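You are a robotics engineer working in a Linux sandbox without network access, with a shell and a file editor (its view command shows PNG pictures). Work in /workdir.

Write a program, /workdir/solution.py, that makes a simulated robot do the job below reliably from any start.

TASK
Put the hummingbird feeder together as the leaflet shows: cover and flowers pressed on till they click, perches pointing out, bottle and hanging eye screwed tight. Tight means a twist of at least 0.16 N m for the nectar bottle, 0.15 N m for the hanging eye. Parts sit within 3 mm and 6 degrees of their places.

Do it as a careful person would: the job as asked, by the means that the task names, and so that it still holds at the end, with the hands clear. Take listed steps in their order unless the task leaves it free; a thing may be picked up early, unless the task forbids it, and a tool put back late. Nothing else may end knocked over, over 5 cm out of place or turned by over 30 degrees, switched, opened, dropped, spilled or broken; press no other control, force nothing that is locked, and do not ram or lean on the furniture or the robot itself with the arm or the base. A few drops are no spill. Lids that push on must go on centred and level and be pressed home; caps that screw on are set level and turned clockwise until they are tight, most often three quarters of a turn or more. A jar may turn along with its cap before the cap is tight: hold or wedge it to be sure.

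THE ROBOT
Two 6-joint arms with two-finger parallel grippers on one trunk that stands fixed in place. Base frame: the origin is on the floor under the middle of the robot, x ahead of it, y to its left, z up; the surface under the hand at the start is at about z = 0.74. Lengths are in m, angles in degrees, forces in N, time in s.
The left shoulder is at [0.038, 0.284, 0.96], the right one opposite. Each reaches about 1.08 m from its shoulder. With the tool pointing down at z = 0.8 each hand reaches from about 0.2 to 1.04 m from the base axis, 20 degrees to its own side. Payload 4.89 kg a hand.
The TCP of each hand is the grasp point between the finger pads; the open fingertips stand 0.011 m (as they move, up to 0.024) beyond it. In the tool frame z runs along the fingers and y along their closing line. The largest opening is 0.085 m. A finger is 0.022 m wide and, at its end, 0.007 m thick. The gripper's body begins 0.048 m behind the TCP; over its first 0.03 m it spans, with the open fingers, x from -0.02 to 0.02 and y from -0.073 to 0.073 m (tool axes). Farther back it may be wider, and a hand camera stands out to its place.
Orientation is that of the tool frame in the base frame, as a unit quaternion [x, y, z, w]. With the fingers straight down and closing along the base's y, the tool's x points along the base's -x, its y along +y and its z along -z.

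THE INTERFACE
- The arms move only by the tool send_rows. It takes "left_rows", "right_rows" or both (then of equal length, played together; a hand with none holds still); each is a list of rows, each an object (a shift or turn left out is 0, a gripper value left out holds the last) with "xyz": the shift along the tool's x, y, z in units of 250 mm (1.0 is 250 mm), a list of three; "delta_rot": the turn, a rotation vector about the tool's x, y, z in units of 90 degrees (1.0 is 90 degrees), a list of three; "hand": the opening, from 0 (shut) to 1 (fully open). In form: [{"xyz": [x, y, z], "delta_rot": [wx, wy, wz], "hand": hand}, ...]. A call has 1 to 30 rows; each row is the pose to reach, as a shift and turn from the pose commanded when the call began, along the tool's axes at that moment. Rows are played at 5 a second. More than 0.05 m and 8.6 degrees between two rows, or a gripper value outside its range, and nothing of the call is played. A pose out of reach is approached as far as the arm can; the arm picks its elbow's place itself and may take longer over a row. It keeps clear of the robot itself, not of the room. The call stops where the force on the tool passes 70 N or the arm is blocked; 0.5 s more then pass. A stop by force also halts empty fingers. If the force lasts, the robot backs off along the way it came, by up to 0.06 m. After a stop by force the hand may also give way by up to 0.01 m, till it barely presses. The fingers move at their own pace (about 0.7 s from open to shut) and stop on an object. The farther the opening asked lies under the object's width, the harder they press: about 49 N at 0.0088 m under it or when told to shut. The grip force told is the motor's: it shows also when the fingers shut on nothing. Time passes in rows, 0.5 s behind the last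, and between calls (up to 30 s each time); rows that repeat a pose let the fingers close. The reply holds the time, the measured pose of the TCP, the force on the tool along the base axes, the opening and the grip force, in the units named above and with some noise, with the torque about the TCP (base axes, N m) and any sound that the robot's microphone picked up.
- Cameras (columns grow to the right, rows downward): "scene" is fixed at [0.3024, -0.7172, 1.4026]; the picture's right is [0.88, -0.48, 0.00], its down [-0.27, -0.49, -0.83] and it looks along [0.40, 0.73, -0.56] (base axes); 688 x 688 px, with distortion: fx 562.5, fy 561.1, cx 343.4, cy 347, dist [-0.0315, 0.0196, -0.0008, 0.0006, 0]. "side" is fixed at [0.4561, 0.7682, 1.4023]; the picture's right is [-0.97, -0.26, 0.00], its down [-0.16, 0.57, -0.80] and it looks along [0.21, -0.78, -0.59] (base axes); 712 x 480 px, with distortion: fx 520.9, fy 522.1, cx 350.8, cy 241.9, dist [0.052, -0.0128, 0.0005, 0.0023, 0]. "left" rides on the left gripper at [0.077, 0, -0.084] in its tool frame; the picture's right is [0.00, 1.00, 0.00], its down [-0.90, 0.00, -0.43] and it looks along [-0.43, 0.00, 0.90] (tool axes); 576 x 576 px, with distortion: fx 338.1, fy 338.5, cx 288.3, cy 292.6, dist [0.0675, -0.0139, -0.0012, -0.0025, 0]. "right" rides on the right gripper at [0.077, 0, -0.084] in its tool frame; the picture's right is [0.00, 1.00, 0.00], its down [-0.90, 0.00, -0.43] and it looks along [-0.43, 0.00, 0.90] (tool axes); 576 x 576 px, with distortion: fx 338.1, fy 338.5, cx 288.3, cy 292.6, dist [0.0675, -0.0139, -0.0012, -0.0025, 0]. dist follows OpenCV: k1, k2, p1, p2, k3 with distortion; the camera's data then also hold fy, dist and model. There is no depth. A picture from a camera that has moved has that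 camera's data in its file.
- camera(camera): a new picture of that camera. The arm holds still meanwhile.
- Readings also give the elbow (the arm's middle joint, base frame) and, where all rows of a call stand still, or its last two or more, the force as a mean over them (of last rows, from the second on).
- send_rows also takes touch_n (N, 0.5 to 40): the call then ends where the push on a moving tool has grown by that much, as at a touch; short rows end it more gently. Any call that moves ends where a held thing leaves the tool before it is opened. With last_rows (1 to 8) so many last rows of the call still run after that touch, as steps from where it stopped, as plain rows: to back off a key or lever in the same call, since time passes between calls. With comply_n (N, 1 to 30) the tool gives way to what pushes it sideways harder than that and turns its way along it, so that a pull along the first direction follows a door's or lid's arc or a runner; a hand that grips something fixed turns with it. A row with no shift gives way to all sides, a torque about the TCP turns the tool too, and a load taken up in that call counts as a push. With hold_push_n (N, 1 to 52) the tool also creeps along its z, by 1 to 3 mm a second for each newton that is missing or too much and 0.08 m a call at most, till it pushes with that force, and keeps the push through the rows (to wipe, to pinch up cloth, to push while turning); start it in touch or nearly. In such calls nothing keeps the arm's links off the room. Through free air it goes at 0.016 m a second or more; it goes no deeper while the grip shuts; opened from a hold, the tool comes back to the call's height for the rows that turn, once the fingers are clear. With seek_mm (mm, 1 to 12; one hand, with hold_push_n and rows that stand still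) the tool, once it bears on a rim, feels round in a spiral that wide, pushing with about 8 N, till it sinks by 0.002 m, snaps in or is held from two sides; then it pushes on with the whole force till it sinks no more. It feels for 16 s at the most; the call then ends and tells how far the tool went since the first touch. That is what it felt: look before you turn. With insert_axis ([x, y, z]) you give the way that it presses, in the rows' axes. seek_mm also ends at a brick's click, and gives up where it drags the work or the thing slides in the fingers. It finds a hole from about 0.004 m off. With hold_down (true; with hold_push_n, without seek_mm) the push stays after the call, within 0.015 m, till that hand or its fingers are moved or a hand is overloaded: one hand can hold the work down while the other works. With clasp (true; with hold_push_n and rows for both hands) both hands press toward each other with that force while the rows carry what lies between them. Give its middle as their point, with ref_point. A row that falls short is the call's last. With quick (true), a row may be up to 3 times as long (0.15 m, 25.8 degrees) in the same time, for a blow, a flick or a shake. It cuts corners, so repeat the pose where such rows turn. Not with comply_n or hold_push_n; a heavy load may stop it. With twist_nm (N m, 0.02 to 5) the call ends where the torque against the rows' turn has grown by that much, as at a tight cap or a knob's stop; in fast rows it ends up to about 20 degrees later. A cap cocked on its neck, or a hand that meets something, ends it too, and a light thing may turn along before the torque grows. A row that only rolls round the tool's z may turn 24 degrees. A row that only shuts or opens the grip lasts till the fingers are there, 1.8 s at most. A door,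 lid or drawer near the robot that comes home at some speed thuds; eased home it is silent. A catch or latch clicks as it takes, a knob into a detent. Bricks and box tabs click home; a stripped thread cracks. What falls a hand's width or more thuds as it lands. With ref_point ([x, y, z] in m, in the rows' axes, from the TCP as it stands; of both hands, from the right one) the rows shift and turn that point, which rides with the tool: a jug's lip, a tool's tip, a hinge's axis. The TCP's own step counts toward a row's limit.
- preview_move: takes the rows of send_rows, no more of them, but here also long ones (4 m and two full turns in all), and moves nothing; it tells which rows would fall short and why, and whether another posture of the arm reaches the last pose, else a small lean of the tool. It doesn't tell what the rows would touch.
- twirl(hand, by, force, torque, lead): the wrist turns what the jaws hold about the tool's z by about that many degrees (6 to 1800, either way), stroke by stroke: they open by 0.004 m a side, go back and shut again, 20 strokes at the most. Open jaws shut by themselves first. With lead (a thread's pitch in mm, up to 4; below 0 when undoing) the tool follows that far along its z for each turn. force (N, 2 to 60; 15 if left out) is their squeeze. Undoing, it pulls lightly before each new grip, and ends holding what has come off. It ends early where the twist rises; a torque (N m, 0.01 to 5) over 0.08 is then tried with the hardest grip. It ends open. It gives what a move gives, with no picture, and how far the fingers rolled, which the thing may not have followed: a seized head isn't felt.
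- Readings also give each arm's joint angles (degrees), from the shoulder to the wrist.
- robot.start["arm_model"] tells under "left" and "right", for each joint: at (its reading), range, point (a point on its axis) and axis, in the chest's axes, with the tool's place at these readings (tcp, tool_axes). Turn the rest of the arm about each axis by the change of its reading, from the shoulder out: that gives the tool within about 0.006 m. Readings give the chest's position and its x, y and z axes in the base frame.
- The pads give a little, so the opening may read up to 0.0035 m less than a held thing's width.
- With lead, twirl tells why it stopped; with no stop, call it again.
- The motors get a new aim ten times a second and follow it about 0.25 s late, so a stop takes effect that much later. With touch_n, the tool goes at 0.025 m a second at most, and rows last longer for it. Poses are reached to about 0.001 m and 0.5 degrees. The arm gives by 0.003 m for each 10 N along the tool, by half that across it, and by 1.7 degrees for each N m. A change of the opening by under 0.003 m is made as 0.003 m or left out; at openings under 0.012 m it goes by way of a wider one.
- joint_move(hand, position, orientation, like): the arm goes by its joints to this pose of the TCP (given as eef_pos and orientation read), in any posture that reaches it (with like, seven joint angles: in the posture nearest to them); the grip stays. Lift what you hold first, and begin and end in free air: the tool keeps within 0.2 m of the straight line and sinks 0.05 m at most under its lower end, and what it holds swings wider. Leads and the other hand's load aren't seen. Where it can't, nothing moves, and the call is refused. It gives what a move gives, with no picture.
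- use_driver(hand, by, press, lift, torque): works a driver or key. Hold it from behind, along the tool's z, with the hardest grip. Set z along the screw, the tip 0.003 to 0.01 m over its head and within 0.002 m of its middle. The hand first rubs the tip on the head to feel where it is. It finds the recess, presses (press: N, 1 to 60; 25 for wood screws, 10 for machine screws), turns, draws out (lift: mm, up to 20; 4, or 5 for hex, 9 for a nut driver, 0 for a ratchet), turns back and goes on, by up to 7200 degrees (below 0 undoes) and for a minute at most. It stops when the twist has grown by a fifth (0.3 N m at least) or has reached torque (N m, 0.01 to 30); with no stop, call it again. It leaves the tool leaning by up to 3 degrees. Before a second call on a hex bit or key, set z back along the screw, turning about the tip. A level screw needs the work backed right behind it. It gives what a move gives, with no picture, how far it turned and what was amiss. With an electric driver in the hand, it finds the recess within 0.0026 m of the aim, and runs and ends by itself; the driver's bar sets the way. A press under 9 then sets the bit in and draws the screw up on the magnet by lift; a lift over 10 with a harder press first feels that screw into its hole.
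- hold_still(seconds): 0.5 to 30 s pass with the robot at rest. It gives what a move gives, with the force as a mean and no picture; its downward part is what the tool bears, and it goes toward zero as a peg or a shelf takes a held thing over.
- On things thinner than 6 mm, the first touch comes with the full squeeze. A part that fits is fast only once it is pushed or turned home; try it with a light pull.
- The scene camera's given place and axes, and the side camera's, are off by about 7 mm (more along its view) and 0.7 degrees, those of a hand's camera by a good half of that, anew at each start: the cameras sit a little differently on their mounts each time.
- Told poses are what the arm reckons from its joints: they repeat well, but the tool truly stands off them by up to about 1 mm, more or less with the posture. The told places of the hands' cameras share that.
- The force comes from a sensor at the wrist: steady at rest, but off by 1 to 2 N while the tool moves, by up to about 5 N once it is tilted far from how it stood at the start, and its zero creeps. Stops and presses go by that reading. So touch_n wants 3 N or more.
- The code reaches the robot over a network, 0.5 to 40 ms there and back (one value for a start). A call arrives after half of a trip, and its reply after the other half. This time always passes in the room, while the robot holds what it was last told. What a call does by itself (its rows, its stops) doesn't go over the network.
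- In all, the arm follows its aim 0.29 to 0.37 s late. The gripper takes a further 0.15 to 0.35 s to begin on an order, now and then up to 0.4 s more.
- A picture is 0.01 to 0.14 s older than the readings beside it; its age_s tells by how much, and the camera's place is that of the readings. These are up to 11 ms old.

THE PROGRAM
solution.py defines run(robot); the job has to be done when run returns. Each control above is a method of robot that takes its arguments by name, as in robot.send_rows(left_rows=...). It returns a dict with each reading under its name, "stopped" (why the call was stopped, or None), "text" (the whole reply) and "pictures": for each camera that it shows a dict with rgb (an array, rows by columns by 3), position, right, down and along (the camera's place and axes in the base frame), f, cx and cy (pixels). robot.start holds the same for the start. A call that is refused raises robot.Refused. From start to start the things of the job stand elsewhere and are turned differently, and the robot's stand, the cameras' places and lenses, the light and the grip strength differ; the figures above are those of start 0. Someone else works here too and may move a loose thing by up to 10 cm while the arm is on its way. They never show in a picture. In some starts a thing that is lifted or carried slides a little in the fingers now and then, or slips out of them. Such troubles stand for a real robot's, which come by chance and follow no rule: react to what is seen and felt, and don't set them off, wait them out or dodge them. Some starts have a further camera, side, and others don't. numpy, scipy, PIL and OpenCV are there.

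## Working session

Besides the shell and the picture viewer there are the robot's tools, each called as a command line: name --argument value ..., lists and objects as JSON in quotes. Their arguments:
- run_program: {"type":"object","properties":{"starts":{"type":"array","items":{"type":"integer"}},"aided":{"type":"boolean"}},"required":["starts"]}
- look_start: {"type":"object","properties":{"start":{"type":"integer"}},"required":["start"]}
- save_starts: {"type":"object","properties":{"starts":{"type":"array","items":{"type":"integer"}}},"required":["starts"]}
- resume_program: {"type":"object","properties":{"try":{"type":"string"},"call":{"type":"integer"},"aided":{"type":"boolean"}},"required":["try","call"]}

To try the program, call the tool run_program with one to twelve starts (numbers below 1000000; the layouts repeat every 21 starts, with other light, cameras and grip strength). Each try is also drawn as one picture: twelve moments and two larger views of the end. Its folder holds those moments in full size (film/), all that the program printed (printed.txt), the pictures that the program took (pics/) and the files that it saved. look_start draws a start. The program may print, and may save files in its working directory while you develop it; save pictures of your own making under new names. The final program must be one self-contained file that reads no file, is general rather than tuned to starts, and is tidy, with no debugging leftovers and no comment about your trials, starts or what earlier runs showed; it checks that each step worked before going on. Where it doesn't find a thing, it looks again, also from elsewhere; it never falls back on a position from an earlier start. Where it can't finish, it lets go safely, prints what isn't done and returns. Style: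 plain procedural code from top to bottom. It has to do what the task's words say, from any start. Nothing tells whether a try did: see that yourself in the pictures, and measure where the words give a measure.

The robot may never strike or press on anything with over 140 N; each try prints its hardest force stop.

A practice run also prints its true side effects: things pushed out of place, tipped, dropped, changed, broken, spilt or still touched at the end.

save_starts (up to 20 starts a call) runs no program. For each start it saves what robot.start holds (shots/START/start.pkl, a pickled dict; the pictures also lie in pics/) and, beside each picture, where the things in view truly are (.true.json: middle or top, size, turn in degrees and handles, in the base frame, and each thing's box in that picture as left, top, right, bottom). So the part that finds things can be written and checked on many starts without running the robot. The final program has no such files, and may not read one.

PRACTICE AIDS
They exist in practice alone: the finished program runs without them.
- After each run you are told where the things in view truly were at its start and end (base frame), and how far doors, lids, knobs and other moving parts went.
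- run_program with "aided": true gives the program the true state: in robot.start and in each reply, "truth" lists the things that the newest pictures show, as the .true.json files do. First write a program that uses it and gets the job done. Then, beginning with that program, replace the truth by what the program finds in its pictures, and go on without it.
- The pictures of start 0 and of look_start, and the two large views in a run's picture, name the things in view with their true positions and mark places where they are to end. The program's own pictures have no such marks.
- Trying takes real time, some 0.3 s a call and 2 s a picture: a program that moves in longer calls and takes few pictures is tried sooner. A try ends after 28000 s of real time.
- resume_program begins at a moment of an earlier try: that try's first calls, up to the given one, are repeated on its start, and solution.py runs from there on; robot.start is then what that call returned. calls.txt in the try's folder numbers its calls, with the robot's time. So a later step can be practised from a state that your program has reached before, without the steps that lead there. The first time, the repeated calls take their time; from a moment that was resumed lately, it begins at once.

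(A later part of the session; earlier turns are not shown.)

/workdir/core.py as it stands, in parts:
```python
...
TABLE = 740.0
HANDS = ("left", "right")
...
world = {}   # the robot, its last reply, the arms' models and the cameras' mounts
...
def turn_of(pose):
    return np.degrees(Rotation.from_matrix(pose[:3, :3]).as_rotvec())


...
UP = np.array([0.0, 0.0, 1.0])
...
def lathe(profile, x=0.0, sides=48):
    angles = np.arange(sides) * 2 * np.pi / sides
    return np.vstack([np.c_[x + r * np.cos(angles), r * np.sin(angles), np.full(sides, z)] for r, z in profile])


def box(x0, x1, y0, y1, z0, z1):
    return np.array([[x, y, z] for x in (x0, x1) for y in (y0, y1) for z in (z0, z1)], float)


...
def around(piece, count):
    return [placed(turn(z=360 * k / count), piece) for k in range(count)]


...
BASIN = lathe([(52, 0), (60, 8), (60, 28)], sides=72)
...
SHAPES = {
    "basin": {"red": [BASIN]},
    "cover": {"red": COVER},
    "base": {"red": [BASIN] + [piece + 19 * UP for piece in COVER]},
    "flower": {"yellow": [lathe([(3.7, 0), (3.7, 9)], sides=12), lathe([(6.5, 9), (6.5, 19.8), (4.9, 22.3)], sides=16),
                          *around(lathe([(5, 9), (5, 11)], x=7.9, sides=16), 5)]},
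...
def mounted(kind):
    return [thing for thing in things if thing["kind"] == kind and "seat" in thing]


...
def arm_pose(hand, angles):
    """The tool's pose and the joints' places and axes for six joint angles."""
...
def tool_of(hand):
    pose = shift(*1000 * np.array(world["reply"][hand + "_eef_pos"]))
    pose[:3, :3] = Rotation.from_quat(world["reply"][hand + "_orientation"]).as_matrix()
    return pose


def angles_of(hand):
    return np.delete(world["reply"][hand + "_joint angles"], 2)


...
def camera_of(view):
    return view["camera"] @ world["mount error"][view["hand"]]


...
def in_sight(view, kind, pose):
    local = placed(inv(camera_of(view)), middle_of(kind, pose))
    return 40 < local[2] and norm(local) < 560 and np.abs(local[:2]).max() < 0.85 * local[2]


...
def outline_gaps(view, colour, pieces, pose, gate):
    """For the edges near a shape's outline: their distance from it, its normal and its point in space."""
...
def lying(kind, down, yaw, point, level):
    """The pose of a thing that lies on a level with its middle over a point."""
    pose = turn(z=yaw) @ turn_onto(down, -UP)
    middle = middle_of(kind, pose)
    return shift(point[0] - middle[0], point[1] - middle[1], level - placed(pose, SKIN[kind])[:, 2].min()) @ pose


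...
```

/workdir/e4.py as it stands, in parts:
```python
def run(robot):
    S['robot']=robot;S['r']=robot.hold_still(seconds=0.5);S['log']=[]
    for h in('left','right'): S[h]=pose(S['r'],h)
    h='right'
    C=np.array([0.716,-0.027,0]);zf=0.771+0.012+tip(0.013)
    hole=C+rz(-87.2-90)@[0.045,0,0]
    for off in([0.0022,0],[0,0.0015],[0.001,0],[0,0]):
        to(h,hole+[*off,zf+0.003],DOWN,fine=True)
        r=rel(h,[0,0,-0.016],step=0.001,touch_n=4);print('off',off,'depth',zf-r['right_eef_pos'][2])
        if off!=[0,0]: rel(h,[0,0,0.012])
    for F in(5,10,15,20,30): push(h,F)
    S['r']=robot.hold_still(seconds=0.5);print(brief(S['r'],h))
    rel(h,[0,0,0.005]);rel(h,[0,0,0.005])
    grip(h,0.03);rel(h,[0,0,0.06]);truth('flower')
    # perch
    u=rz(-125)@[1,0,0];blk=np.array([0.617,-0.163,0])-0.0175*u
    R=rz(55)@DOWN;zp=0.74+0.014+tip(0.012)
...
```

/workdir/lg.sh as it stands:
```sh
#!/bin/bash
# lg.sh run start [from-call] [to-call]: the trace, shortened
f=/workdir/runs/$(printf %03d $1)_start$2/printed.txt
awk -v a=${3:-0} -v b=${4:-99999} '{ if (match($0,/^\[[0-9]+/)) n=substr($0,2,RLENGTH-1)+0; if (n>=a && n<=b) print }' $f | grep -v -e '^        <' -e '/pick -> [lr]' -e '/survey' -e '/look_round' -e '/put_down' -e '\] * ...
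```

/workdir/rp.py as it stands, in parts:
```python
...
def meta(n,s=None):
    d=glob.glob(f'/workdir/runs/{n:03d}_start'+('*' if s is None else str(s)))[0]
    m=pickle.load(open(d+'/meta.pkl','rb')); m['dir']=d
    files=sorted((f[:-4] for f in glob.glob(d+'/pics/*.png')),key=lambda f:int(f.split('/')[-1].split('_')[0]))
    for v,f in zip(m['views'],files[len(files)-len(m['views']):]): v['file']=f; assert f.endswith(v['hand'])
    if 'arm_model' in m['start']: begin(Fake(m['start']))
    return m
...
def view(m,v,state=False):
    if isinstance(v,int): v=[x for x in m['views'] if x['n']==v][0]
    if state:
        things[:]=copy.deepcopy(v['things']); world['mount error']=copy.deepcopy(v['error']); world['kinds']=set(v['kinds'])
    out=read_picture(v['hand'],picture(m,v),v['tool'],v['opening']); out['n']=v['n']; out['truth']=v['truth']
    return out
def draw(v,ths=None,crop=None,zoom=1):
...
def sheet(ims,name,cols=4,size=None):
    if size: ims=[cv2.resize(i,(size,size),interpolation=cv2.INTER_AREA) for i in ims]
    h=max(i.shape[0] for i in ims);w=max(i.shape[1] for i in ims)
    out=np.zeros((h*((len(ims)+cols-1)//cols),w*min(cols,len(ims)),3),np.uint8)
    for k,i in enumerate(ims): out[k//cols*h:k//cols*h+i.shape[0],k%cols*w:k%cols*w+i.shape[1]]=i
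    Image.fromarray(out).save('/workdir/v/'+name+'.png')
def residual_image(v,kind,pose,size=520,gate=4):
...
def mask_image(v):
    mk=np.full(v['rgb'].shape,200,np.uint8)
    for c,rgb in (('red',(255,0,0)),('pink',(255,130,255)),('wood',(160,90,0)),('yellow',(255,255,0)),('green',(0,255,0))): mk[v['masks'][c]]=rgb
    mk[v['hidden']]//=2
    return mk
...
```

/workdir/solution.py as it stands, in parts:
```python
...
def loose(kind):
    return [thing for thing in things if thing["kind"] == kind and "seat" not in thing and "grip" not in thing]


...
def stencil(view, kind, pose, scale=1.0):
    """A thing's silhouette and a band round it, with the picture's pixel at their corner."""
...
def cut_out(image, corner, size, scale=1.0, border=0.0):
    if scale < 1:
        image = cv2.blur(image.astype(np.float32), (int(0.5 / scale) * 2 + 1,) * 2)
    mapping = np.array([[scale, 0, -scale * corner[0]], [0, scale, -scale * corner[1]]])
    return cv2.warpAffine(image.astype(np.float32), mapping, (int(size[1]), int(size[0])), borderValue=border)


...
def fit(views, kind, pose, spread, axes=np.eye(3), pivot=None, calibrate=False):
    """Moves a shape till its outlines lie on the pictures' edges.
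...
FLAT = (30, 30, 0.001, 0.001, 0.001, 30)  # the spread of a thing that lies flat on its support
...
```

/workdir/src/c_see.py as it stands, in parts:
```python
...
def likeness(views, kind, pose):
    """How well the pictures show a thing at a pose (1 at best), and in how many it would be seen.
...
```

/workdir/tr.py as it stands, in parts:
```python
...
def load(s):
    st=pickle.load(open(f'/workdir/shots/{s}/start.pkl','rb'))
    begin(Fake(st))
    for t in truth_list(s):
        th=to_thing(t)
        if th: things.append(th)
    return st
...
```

```bash
cd /workdir; ./lg.sh 25 2 | awk '/MOUNT moat/{exit} 1' | grep -v -e 'take [lr].*True' -e '/insert' -e 'heard: snap' -e '/press_home -> True' -e 'forget' -e 'follow <base.*True' -e 'add <'| cut -c1-140; cat > q.py <<'E'
from rp import *
m=meta(25,1); ims=[]
for c in (329,331,334,336,338):
    v=view(m,c,True); ims+=[draw(v),mask_image(v)]
    print(c,[(t['kind'],np.round(likeness([v],t['kind'],t['pose']),2).tolist()) for t in mounted('flower')+mounted('moat')])
for c in (223,):
    v=view(m,c,True); ims+=[draw(v),mask_image(v)]
sheet(ims,'a',4,400)
E
python q.py
```

```text
[0|0s] survey
[30|41s] /calibrate -> None [3.4 1.4 2.6] [-0.06, 0.33, 0.11]
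[43|63s] /calibrate -> None [-0.7 0.2 5.] [0.25, 0.11, -0.31]
[43|63s] site_basin
[43|63s] plan_pick 1 24 (right <basin [877.7 -37.3 754.]> pinch(w3 low0 l0) 19) 0.4s
[46|77s] follow <basin [878.4 -39.1 754.]> -> True like[0.97, 0.97] err[0.4 -2.1 -0.]
[50|84s] put_down right #24
[52|90s] lower right [560. -170. 740.] 13 2.00 -> 0.04 load[0.9, 0.02]
[56|96s] /site_basin -> None 
[67|114s] /calibrate -> None [-0.7 0.5 2.9] [0.13, -0.04, 0.08]
[80|136s] /calibrate -> None [3.6 1.4 0.5] [-0.29, 0.26, 0.19]
[80|136s] === MOUNT cover cpu 10 
[80|136s] site_basin
[80|136s] /site_basin -> None 
[80|136s] plan_pick 1 4 (left <cover [830.8 155.4 754.]> pinch(w38 low0 l0) 54) 0.1s
[83|144s] follow <cover [830.9 155.2 754.]> -> True like[0.83, 1.0] err[-0.1 0.2 -0.]
[86|150s] take left <cover [830.9 155.2 754.]> 38 -> False opening 0.0
[88|153s] /pick -> None 
[88|153s] === MOUNT cover cpu 11 
[88|153s] site_basin
[88|153s] /site_basin -> None 
[88|153s] plan_pick 1 4 (left <cover [830.9 155.2 754.]> pinch(w38 low0 l0) 54) 0.1s
[90|154s] look_round [830.9 155.2 754.]
[94|160s] follow <cover [830.9 155.2 754.]> -> False like[0.0, 0.67] err[-64.1 -26.8 -0.]
[94|160s] /pick -> None 
[94|160s] === MOUNT cover cpu 11 
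[94|160s] site_basin
[94|160s] /site_basin -> None 
[94|160s] plan_pick 1 4 (left <cover [895.5 182.3 754.]> pinch(w38 low0 l0) 54) 0.1s
[96|163s] follow <cover [894.8 182.4 754.]> -> True like[0.82, 1.0] err[-0.2 0.4 0.]
[102|175s] measure_grip cover moved [-0.1 0.6 0.3] [-0. -0.8 -0.5] [0.7, 0.73] err[0.2 -0.4 -0.]
[102|175s] follow <basin [560.6 -169.6 754.]> -> True like[0.99, 0.72] err[-0.4 0.4 -0.]
[104|180s] lower left [560.6 -169.6 759.] 16 1.20 -> 1.18 load[0.7, -0.01]
[114|193s] !! stopped in row 4 (left hand): the held thing left the tool; the commanded pose is now the measured one []
[116|198s] === MOUNT flower cpu 12 
[116|198s] plan_pick 4 96 (left <flower [782.9 31.5 751.1]> pinch(w13 low0 l0) 28.80) 0.1s
[118|201s] follow <flower [782.4 31.2 751.1]> -> True like[0.93, 1.0] err[0.4 0.2 0.1]
[124|211s] measure_grip flower moved [-0.1 -0. 0.4] [-0. -0.4 0.4] [0.94, 0.63] err[0.6 0.6 -0.7] tilt1
[126|212s] !! stopped in row 16 (left hand): the force on the tool changed by as much as was asked; the commanded pose now lies on the row's
[126|216s] lower left [598.1 -145.8 764.] 15 1.20 -> -0.03 load[-0.7, 0.0]
[133|227s] === MOUNT flower cpu 13 
[133|227s] plan_pick 3 72 (left <flower [696.5 40.1 751.1]> pinch(w13 low0 l0) 28.80) 0.1s
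[135|230s] follow <flower [696.7 39.7 751.1]> -> True like[0.93, 1.0] err[0.7 0.7 0.1]
[141|240s] measure_grip flower moved [0. 0.1 0.8] [-0. 0.1 -0.] [0.94, 0.6] err[0.7 0.4 -1.4] tilt1
[143|245s] lower left [536.4 -130.6 764.] 15 1.20 -> 0.81 load[0.6, 0.0]
[151|257s] === MOUNT flower cpu 13 
[151|257s] plan_pick 2 48 (right <flower [774.5 -444.3 748.2]> pinch(w13 low0 l0) 28.80) 0.1s
[154|264s] follow <flower [775.9 -444.3 748.2]> -> True like[0.92, 1.0] err[1.9 -0.3 -2.8]
[157|270s] take right <flower [775.9 -444.3 748.2]> 12.80 -> False opening 18.0
[159|273s] /pick -> None 
[159|273s] === MOUNT flower cpu 14 
[159|273s] plan_pick 2 48 (right <flower [775.9 -444.3 748.2]> pinch(w13 low0 l0) 28.80) 0.1s
[161|274s] follow <flower [775.3 -445.1 748.2]> -> True like[0.91, 1.0] err[1.3 -0.1 -2.8]
[167|284s] measure_grip flower moved [0. -0.2 0.2] [-0. 0.3 0.7] [0.91, 0.69] err[1.3 1.2 -2.6] tilt1
[169|289s] lower right [521.9 -193.6 764.] 15 1.20 -> -1.82 load[1.6, 0.02]
[173|293s] !! stopped in row 12 (right hand): the force on the tool changed by as much as was asked; the commanded pose now lies on the row'
[176|300s] === MOUNT flower cpu 14 
[176|300s] plan_pick 1 24 (right <flower [827.6 -254.4 748.7]> pinch(w13 low0 l0) 28.80) 0.1s
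[178|302s] follow <flower [829.5 -254.5 748.7]> -> True like[0.92, 1.0] err[0.5 -1.5 -2.3]
[184|314s] measure_grip flower moved [-0.1 -0.8 -1.7] [0. -0.5 -0.9] [0.87, 0.66] err[0.1 -0.6 -1.7] tilt2
[186|319s] lower right [583.2 -209.4 764.] 15 1.20 -> 0.28 load[1.3, 0.02]
[195|331s] === MOUNT perch cpu 15 
[195|331s] plan_pick 4 4 (left <perch [590.3 1.7 750.3]> pinch(w12 low0 l0) 28) 0.2s
[198|338s] follow <perch [592.9 1.9 750.3]> -> True like[0.89, 1.0] err[1.9 -1.1 -3.7]
[204|347s] measure_grip perch moved [-0.1 -0.8 -0.2] [0. -0.7 0.6] [0.93, 0.72] err[1. -2. -3.3]
[206|352s] lower left [595.1 -229.2 759.] 19 1.20 -> 8.15 load[0.8, 0.0]
[209|355s] measure_grip perch moved [0. 0. -0.5] [-0. 0. 0.1] [0.93, 0.71] err[0.5 -2.2 -3.2] tilt1
[211|359s] lower left [594.9 -229.5 759.] 19 1.20 -> 8.73 load[0.5, 0.0]
[214|362s] measure_grip perch moved [0. -0.2 -0.] [0. 0.1 -0.2] [0.93, 0.72] err[0.7 -1.8 -2.5] tilt1
[216|368s] lower left [595.9 -230.5 759.] 19 1.20 -> -3.31 load[1.0, -0.01]
[220|374s] === MOUNT perch cpu 17 
[220|374s] plan_pick 3 3 (left <perch [614.1 131.8 754.]> pinch(w12 low0 l0) 28) 0.3s
[222|378s] follow <perch [614.4 131.8 754.]> -> True like[0.86, 1.0] err[0.4 0.8 -0.]
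[228|389s] measure_grip perch moved [-0. -0.4 -0.6] [0. -0.3 0.6] [0.93, 0.67] err[-1.2 -0. 1.1] tilt1
[230|395s] lower left [619.1 -132.1 759.] 19 1.20 -> 0.57 load[0.4, 0.0]
[234|400s] === MOUNT perch cpu 18 
[234|400s] plan_pick 2 2 (left <perch [552.3 249.4 754.]> pinch(w12 low0 l0) 28) 0.2s
[236|403s] follow <perch [552.9 249.9 754.]> -> True like[0.86, 1.0] err[-0.1 -0.1 -0.]
[242|414s] measure_grip perch moved [-0. -1. -0.5] [0. -0.2 1.7] [0.63, 0.57] err[0.1 0.9 0.3]
[244|420s] lower left [498.9 -202.6 759.] 19 1.20 -> 0.54 load[0.9, 0.0]
[248|428s] === MOUNT perch cpu 19 
[248|428s] plan_pick 1 1 (left <perch [809. 292.8 751.4]> pinch(w12 low0 l0) 28) 0.1s
[250|432s] follow <perch [809. 291.6 751.4]> -> True like[0.92, 0.99] err[1. 0.6 -2.6]
[256|443s] measure_grip perch moved [0.3 -0. -0.3] [-0. 2.6 -0.5] [0.86, 0.72] err[0.5 -1. -2.5] tilt1
[258|450s] lower left [523.6 -106.4 759.] 19 1.20 -> -2.59 load[0.8, 0.0]
[262|455s] === MOUNT bottle cpu 20 
[262|455s] plan_pick 1 24 (right <bottle [999.2 -170.4 768.] z[-0.11, -0.99, 0.0]> pinch(w56 low1 l105) 72) 1.0s
[265|465s] follow <bottle [999.8 -170.6 768.] z[-0.1, -0.99, -0.0]> -> True like[0.88, 0.98] err[0.8 -0.6 -0.] tilt90
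[269|473s] hand_over right
[274|484s] measure_grip bottle moved [0.1 -0.3 1.4] [0.3 -1. -0.2] [0.74, 1.55] err[-0. 1.1 -0.4] tilt38
[280|493s] measure_grip bottle moved [0.4 -0.5 -0.3] [0.5 -0.9 0.2] [0.65, 0.67] err[-0.5 1.4 -0.6] tilt38
[280|493s] /hand_over -> left 
[283|499s] measure_grip bottle moved [-0. 0.7 0.1] [0.1 -0.1 0.] [0.71, 0.67] err[-0.9 0.9 -0.1] tilt1
[285|505s] lower left [558.9 -166.8 771.] 23 1.20 -> 6.20 load[0.6, 0.01]
[285|505s] screw_tight left
[287|512s] screw_by left 120.60 3.20 -> True load[15.3, 0.04] z868.8 roll-125
[293|531s] screw_by left 219.90 3.20 -> True load[17.5, 0.06] z863.4 roll-125
[301|551s] screw_by left 220.10 3.20 -> True load[21.8, 0.06] z864.1 roll-125
[307|566s] screw_by left 220.10 3.20 -> False load[0.6, -0.03] z859.2 roll-46
[310|570s] screw_by left 2.50 0 -> True load[25.8, 0.2] z859.1 roll-48
[311|570s] screw_by left 2.50 0 -> True load[26.2, 0.19] z859.0 roll-50
[313|573s] screw_by left 2.50 0 -> True load[29.7, 0.22] z859.0 roll-53
[314|574s] screw_by left 2.50 0 -> True load[29.3, 0.25] z859.0 roll-55
[316|576s] /screw_tight -> True 
329 [('flower', [0.0, 0.0]), ('flower', [0.99, 0.93]), ('flower', [0.98, 0.95]), ('flower', [0.97, 0.94]), ('moat', [0.91, 0.6])]
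331 [('flower', [0.0, 0.0]), ('flower', [0.64, 0.83]), ('flower', [0.7, 0.84]), ('flower', [0.0, 0.0]), ('moat', [0.78, 0.59])]
334 [('flower', [0.0, 0.0]), ('flower', [0.75, 0.33]), ('flower', [0.81, 0.86]), ('flower', [0.77, 0.7]), ('moat', [0.0, 0.0])]
336 [('flower', [0.0, 0.0]), ('flower', [0.88, 0.9]), ('flower', [0.65, 1.0]), ('flower', [0.8, 0.94]), ('moat', [0.91, 0.61])]
338 [('flower', [0.0, 0.0]), ('flower', [0.63, 0.64]), ('flower', [0.82, 0.9]), ('flower', [0.82, 0.9]), ('moat', [0.92, 0.55])]
```

View /workdir/v/a.png

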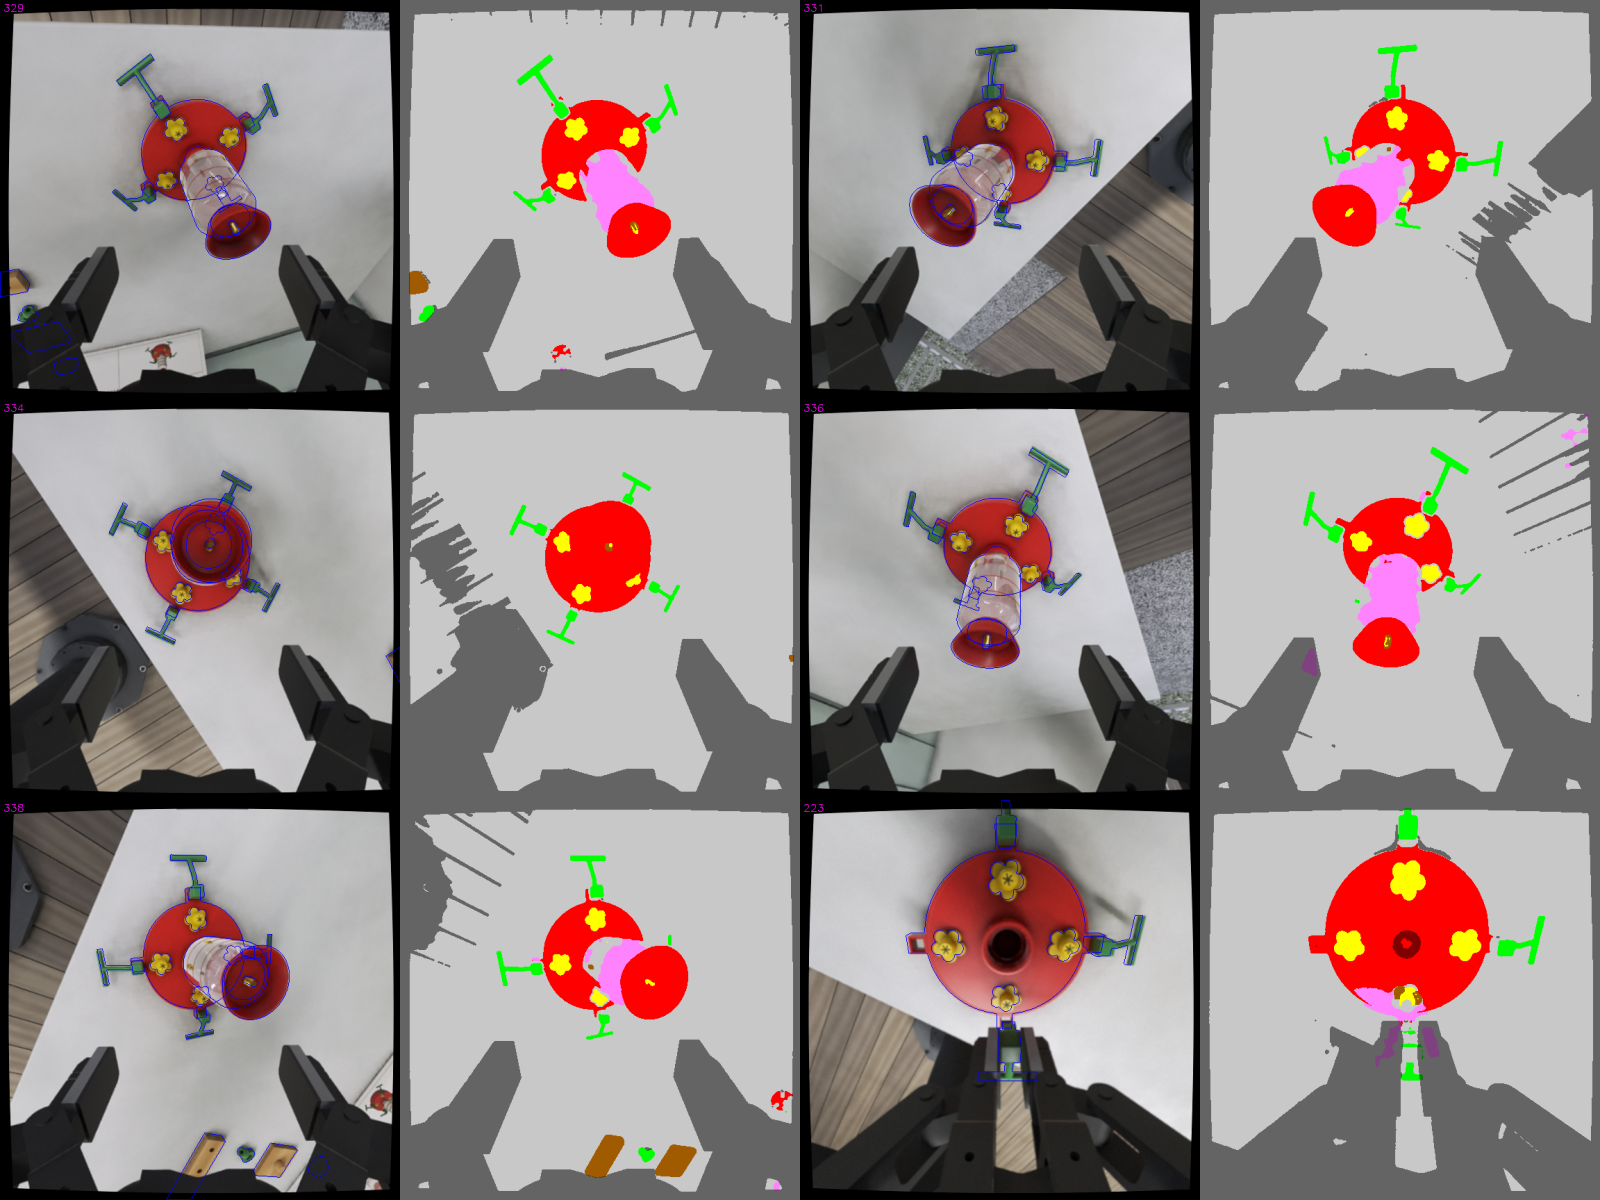

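```bash
cd /workdir; ls -l --time-style=full-iso runs/025_start*/{solution.py,printed.txt,film.png,meta.pkl} runs/025_start1/pics | awk '{print $7,$9}' | head -14; cat > q.py <<'E'
from rp import *
m=meta(25,1)
for c in m['calls']:
    if 167<=c['n']<=170:
        r=c['reply']; rows=c['kw']['right_rows']; print(c['n'],len(rows),{k:v for k,v in c['kw'].items() if 'rows' not in k},np.round(np.array(rows[0]['xyz'])*250,1),np.round(np.array(rows[-1]['xyz'])*250,1),r['clock'],r['right_eef_pos'],r['stopped'],r['right_joint angles'],[l for l in r['text'].splitlines() if not l.startswith(('left','right','clock','chest'))])
ims=[]
for r,s,c,k in ((25,1,83,'cover'),(25,2,83,'cover'),(25,1,101,'base'),(25,1,238,'base')):
    m=meta(r,s); v=view(m,c,True); t=loose(k)[0]; p=fit([v],k,t['pose'],FLAT)
    ins,band,corner=stencil(v,k,p); own=cut_out(v['masks']['red'],corner,ins.shape)>0
    print(k,own[ins].mean(),own[band].mean(),likeness([v],k,p))
    im=np.zeros(ins.shape+(3,),np.uint8); im[own]=(255,0,0); im[ins,1]=160; im[band,2]=255
    ims+=[residual_image(v,k,p,400),cv2.resize(im,(400,400),interpolation=cv2.INTER_NEAREST)]
sheet(ims,'a',4)
E
python q.py
```

```text
00:00:00.000000000 runs/025_start1/film.png
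00:26:43.758380671 runs/025_start1/meta.pkl
00:26:43.620658374 runs/025_start1/printed.txt
23:48:21.608938335 runs/025_start1/solution.py
00:00:00.000000000 runs/025_start2/film.png
00:25:55.462378906 runs/025_start2/meta.pkl
00:25:55.364831020 runs/025_start2/printed.txt
23:48:24.260410787 runs/025_start2/solution.py
 
 
 
00:00:00.000000000 000_left.json
00:00:00.000000000 000_left.png
00:00:00.000000000 000_right.json
168 4 {} [4.3 2.7 4.5] [-9.   5.1 39.1] 309.7 [0.5401, 0.1897, 0.8537] None [48.1, 64.2, 0.0, 32.1, 73.1, 110.5, -38.3] []
169 16 {'touch_n': 4} [-17.    1.2  33.3] [-26.2   1.3  48.8] 310.6 [0.5401, 0.1897, 0.8536] None [48.1, 64.2, 0.0, 32.1, 73.0, 110.5, -38.3] []
170 3 {} [ 5.1 -0.1 -8.6] [ 10.2  -0.2 -17.2] 311.9 [0.5401, 0.1898, 0.8735] None [48.2, 64.4, 0.0, 28.9, 69.5, 110.7, -38.2] []
cover 0.9782416323981052 0.2159024956471271 (np.float64(0.7404846557497705), np.float64(0.9809754417260944))
cover 0.997404995383886 0.16010548125824073 (np.float64(0.8258219585928065), np.float64(0.9997265283579111))
base 0.9944614686187719 0.17117919486996794 (np.float64(0.8232814504673537), np.float64(1.000001))
base 0.9445865672288948 0.18177074273786745 (np.float64(0.7869160891180891), np.float64(0.9684352886875082))
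```

View /workdir/v/a.png

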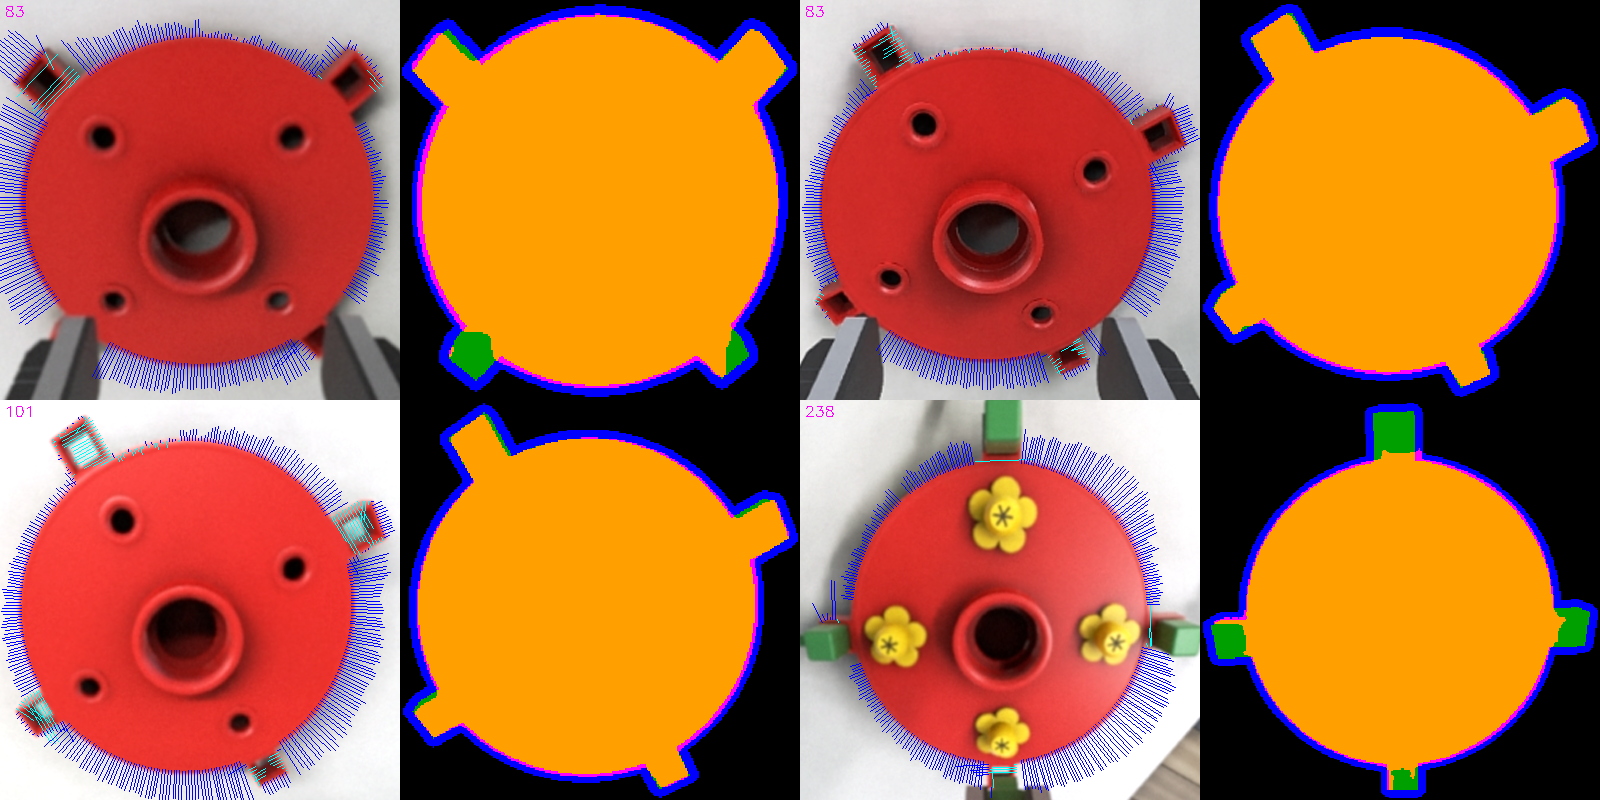

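```bash
cd /workdir; cat > q.py <<'E'
from rp import *
import core
from scipy.optimize import least_squares
m=meta(25,1)
for c in m['calls']:
    if c['n'] in (168,169,173):
        world['reply']=c['reply']
        P={h:np.vstack([arm_pose(h,angles_of(h))[1],tool_of(h)[:3,3]]) for h in HANDS}
        L={h:np.vstack([np.linspace(a,b,9) for a,b in zip(P[h],P[h][1:])]) for h in HANDS}
        print(c['n'],P['right'].round().tolist(),P['left'][3:].round().tolist(),cKDTree(L['left']).query(L['right'])[0].min())
data=[]
for r,s in ((23,0),(25,1),(25,2)):
    m=meta(r,s); first=min(m['states'])
    for v in m['views']:
        ts=[t for t in v['things'] if t['kind'] in('cover','base') and 'grip' not in t and 'seat' not in t]
        if v['n']>first and ts and not any(t['kind']=='bottle' and ('seat' in t or 'grip' in t) for t in v['things']) and v['n']<260 and v['stack'][-2] in('insert','inspect','sits_right','look_at','pick'):
            vv=view(m,v,True); t=ts[0]
            if in_sight(vv,t['kind'],t['pose']) and norm(camera_of(vv)[:3,3]-t['pose'][:3,3])<300:
                p=t['pose'].copy(); p=lying(t['kind'],-UP,turn_of(p)[2],p[:3,3],TABLE); p=fit([vv],t['kind'],p,FLAT)
                if likeness([vv],t['kind'],p)[0]>.7:
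                    vv['camera']=camera_of(vv); del vv['rgb']; data.append((s,vv,t['kind'],p))
world['mount error']={h:np.eye(4) for h in HANDS}
pickle.dump([(s,{k:v[k] for k in('camera','hand','focal','centre','edges')},k,p) for s,v,k,p in data],open('v/cov.pkl','wb')); print(len(data))
E
python q.py; cat > q2.py <<'E'
from rp import *
world['mount error']={h:np.eye(4) for h in HANDS}
data=pickle.load(open('v/cov.pkl','rb'))
def shape(x):
    R,ch,w,out,z0,z1,zb=x
    cov=[lathe([(R,zb),(R,12-ch),(R-ch,12)],sides=72),lathe([(19,12),(19,28)],sides=24),*around(box(55,out,-w,w,z0,z1),4)]
    SHAPES['cover']['red']=cov; SHAPES['base']['red']=[BASIN]+[p+19*UP for p in cov]
def cost(x,detail=False):
    shape(x); tot=[];by={}
    for s,v,k,p in data[::2]:
        q=fit([v],k,p,FLAT); g=outline_gaps(v,'red',SHAPES[k]['red'],q,4)[0]
        tot.append(np.mean(np.minimum((g-0.2)**2,2.5))); by.setdefault((s,v['hand']),[]).append(np.median(g))
    if detail: print({k:np.round(np.mean(v),2) for k,v in by.items()})
    return np.mean(tot)
x=np.array([63.3,1.4,7,77.2,0,12,0.]); best=cost(x,True); print(best)
for st in (0.8,0.4,0.2):
  for rep in range(2):
    for i in range(7):
        for d in (st,-st):
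            y=x.copy(); y[i]+=d*(2 if i>3 else 1); c=cost(y)
            if c<best: x,best=y,c; break
  print(x.round(2),best,flush=True)
cost(x,True)
E
time python q2.py
```

```text
168 [[60.0, -420.0, 960.0], [-43.0, -328.0, 960.0], [310.0, -131.0, 1145.0], [571.0, 159.0, 1102.0], [476.0, 244.0, 1102.0], [539.0, 262.0, 977.0], [540.0, 190.0, 854.0]] [[348.0, 494.0, 1262.0], [382.0, 372.0, 1262.0], [479.0, 399.0, 1162.0], [479.0, 400.0, 1020.0]] 148.7496173614441
169 [[60.0, -420.0, 960.0], [-43.0, -328.0, 960.0], [310.0, -131.0, 1145.0], [571.0, 159.0, 1102.0], [476.0, 244.0, 1102.0], [539.0, 262.0, 976.0], [540.0, 190.0, 854.0]] [[348.0, 494.0, 1262.0], [382.0, 372.0, 1262.0], [479.0, 399.0, 1162.0], [479.0, 400.0, 1020.0]] 148.82501989815015
173 [[60.0, -420.0, 960.0], [-21.0, -308.0, 960.0], [356.0, -197.0, 1169.0], [664.0, 26.0, 1076.0], [590.0, 129.0, 1076.0], [615.0, 181.0, 947.0], [546.0, 180.0, 823.0]] [[348.0, 495.0, 1262.0], [382.0, 372.0, 1262.0], [479.0, 400.0, 1162.0], [479.0, 400.0, 1020.0]] 267.32973571569187
25
{(0, 'left'): np.float64(1.19), (0, 'right'): np.float64(0.84), (1, 'right'): np.float64(0.98), (1, 'left'): np.float64(1.04), (2, 'left'): np.float64(1.04), (2, 'right'): np.float64(0.97)}
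1.0604009937083367
[64.1  1.4  6.2 77.2  0.  12.   3.2] 0.18647767912312252
[64.1  1.8  6.6 77.2  1.6 12.   3.2] 0.13361232849941856
[64.1  1.8  6.6 77.6  2.4 11.2  2.4] 0.0971436049536684
{(0, 'left'): np.float64(0.31), (0, 'right'): np.float64(0.22), (1, 'right'): np.float64(0.21), (1, 'left'): np.float64(0.19), (2, 'left'): np.float64(0.16), (2, 'right'): np.float64(0.16)}
real	0m18.398s
user	0m18.507s
sys	0m0.079s
```

```bash
cd /workdir; cat > q2.py <<'E'
from rp import *
world['mount error']={h:np.eye(4) for h in HANDS}
data=pickle.load(open('v/cov.pkl','rb'))
def shape(x):
    R,ch,w,out,z0,z1,zb,ch2=x
    cov=[lathe([(56,0),(R,zb),(R,12-ch),(R-ch2,12)],sides=72),lathe([(19,12),(19,28)],sides=24),*around(box(55,out,-w,w,z0,z1),4)]
    SHAPES['cover']['red']=cov; SHAPES['base']['red']=[BASIN]+[p+19*UP for p in cov]
def cost(x,detail=False):
    shape(x); tot=[];by={}
    for s,v,k,p in data:
        q=fit([v],k,p,FLAT); g=outline_gaps(v,'red',SHAPES[k]['red'],q,4)[0]
        tot.append(np.mean(np.minimum((g-0.15)**2,2.5))); by.setdefault((s,v['hand'],k),[]).append((np.median(g),np.std(g)))
    if detail: print({k:np.round(np.mean(v,0),2).tolist() for k,v in by.items()})
    return np.mean(tot)
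x=np.array([64.1,1.8,6.6,77.6,2.4,11.2,2.4,1.8]); best=cost(x,True); print(best)
for st in (0.4,0.2,0.1):
  for rep in range(2):
    for i in range(8):
        for d in (st,-st):
            y=x.copy(); y[i]+=d*(3 if i>3 or i==1 else 1); c=cost(y)
            if c<best: x,best=y,c; break
  print(x.round(2),best,flush=True)
cost(x,True)
E
time python q2.py
```

```text
{(0, 'left', 'base'): [0.32, 0.45], (0, 'right', 'base'): [0.22, 0.36], (1, 'right', 'base'): [0.17, 0.29], (1, 'left', 'base'): [0.19, 0.3], (2, 'left', 'base'): [0.16, 0.23], (2, 'right', 'base'): [0.19, 0.24]}
0.12046306255389924
[64.1  1.8  6.6 77.6  3.6 11.2  4.8  1.8] 0.11500705854337097
[64.1  1.8  6.6 77.6  3.6 11.2  5.4  1.2] 0.11063716323185607
[64.1  1.8  6.7 77.8  3.6 10.9  5.7  0.9] 0.1010343276906429
{(0, 'left', 'base'): [0.24, 0.4], (0, 'right', 'base'): [0.18, 0.37], (1, 'right', 'base'): [0.15, 0.27], (1, 'left', 'base'): [0.18, 0.3], (2, 'left', 'base'): [0.15, 0.21], (2, 'right', 'base'): [0.17, 0.23]}
real	0m40.975s
user	0m40.935s
sys	0m0.154s
```

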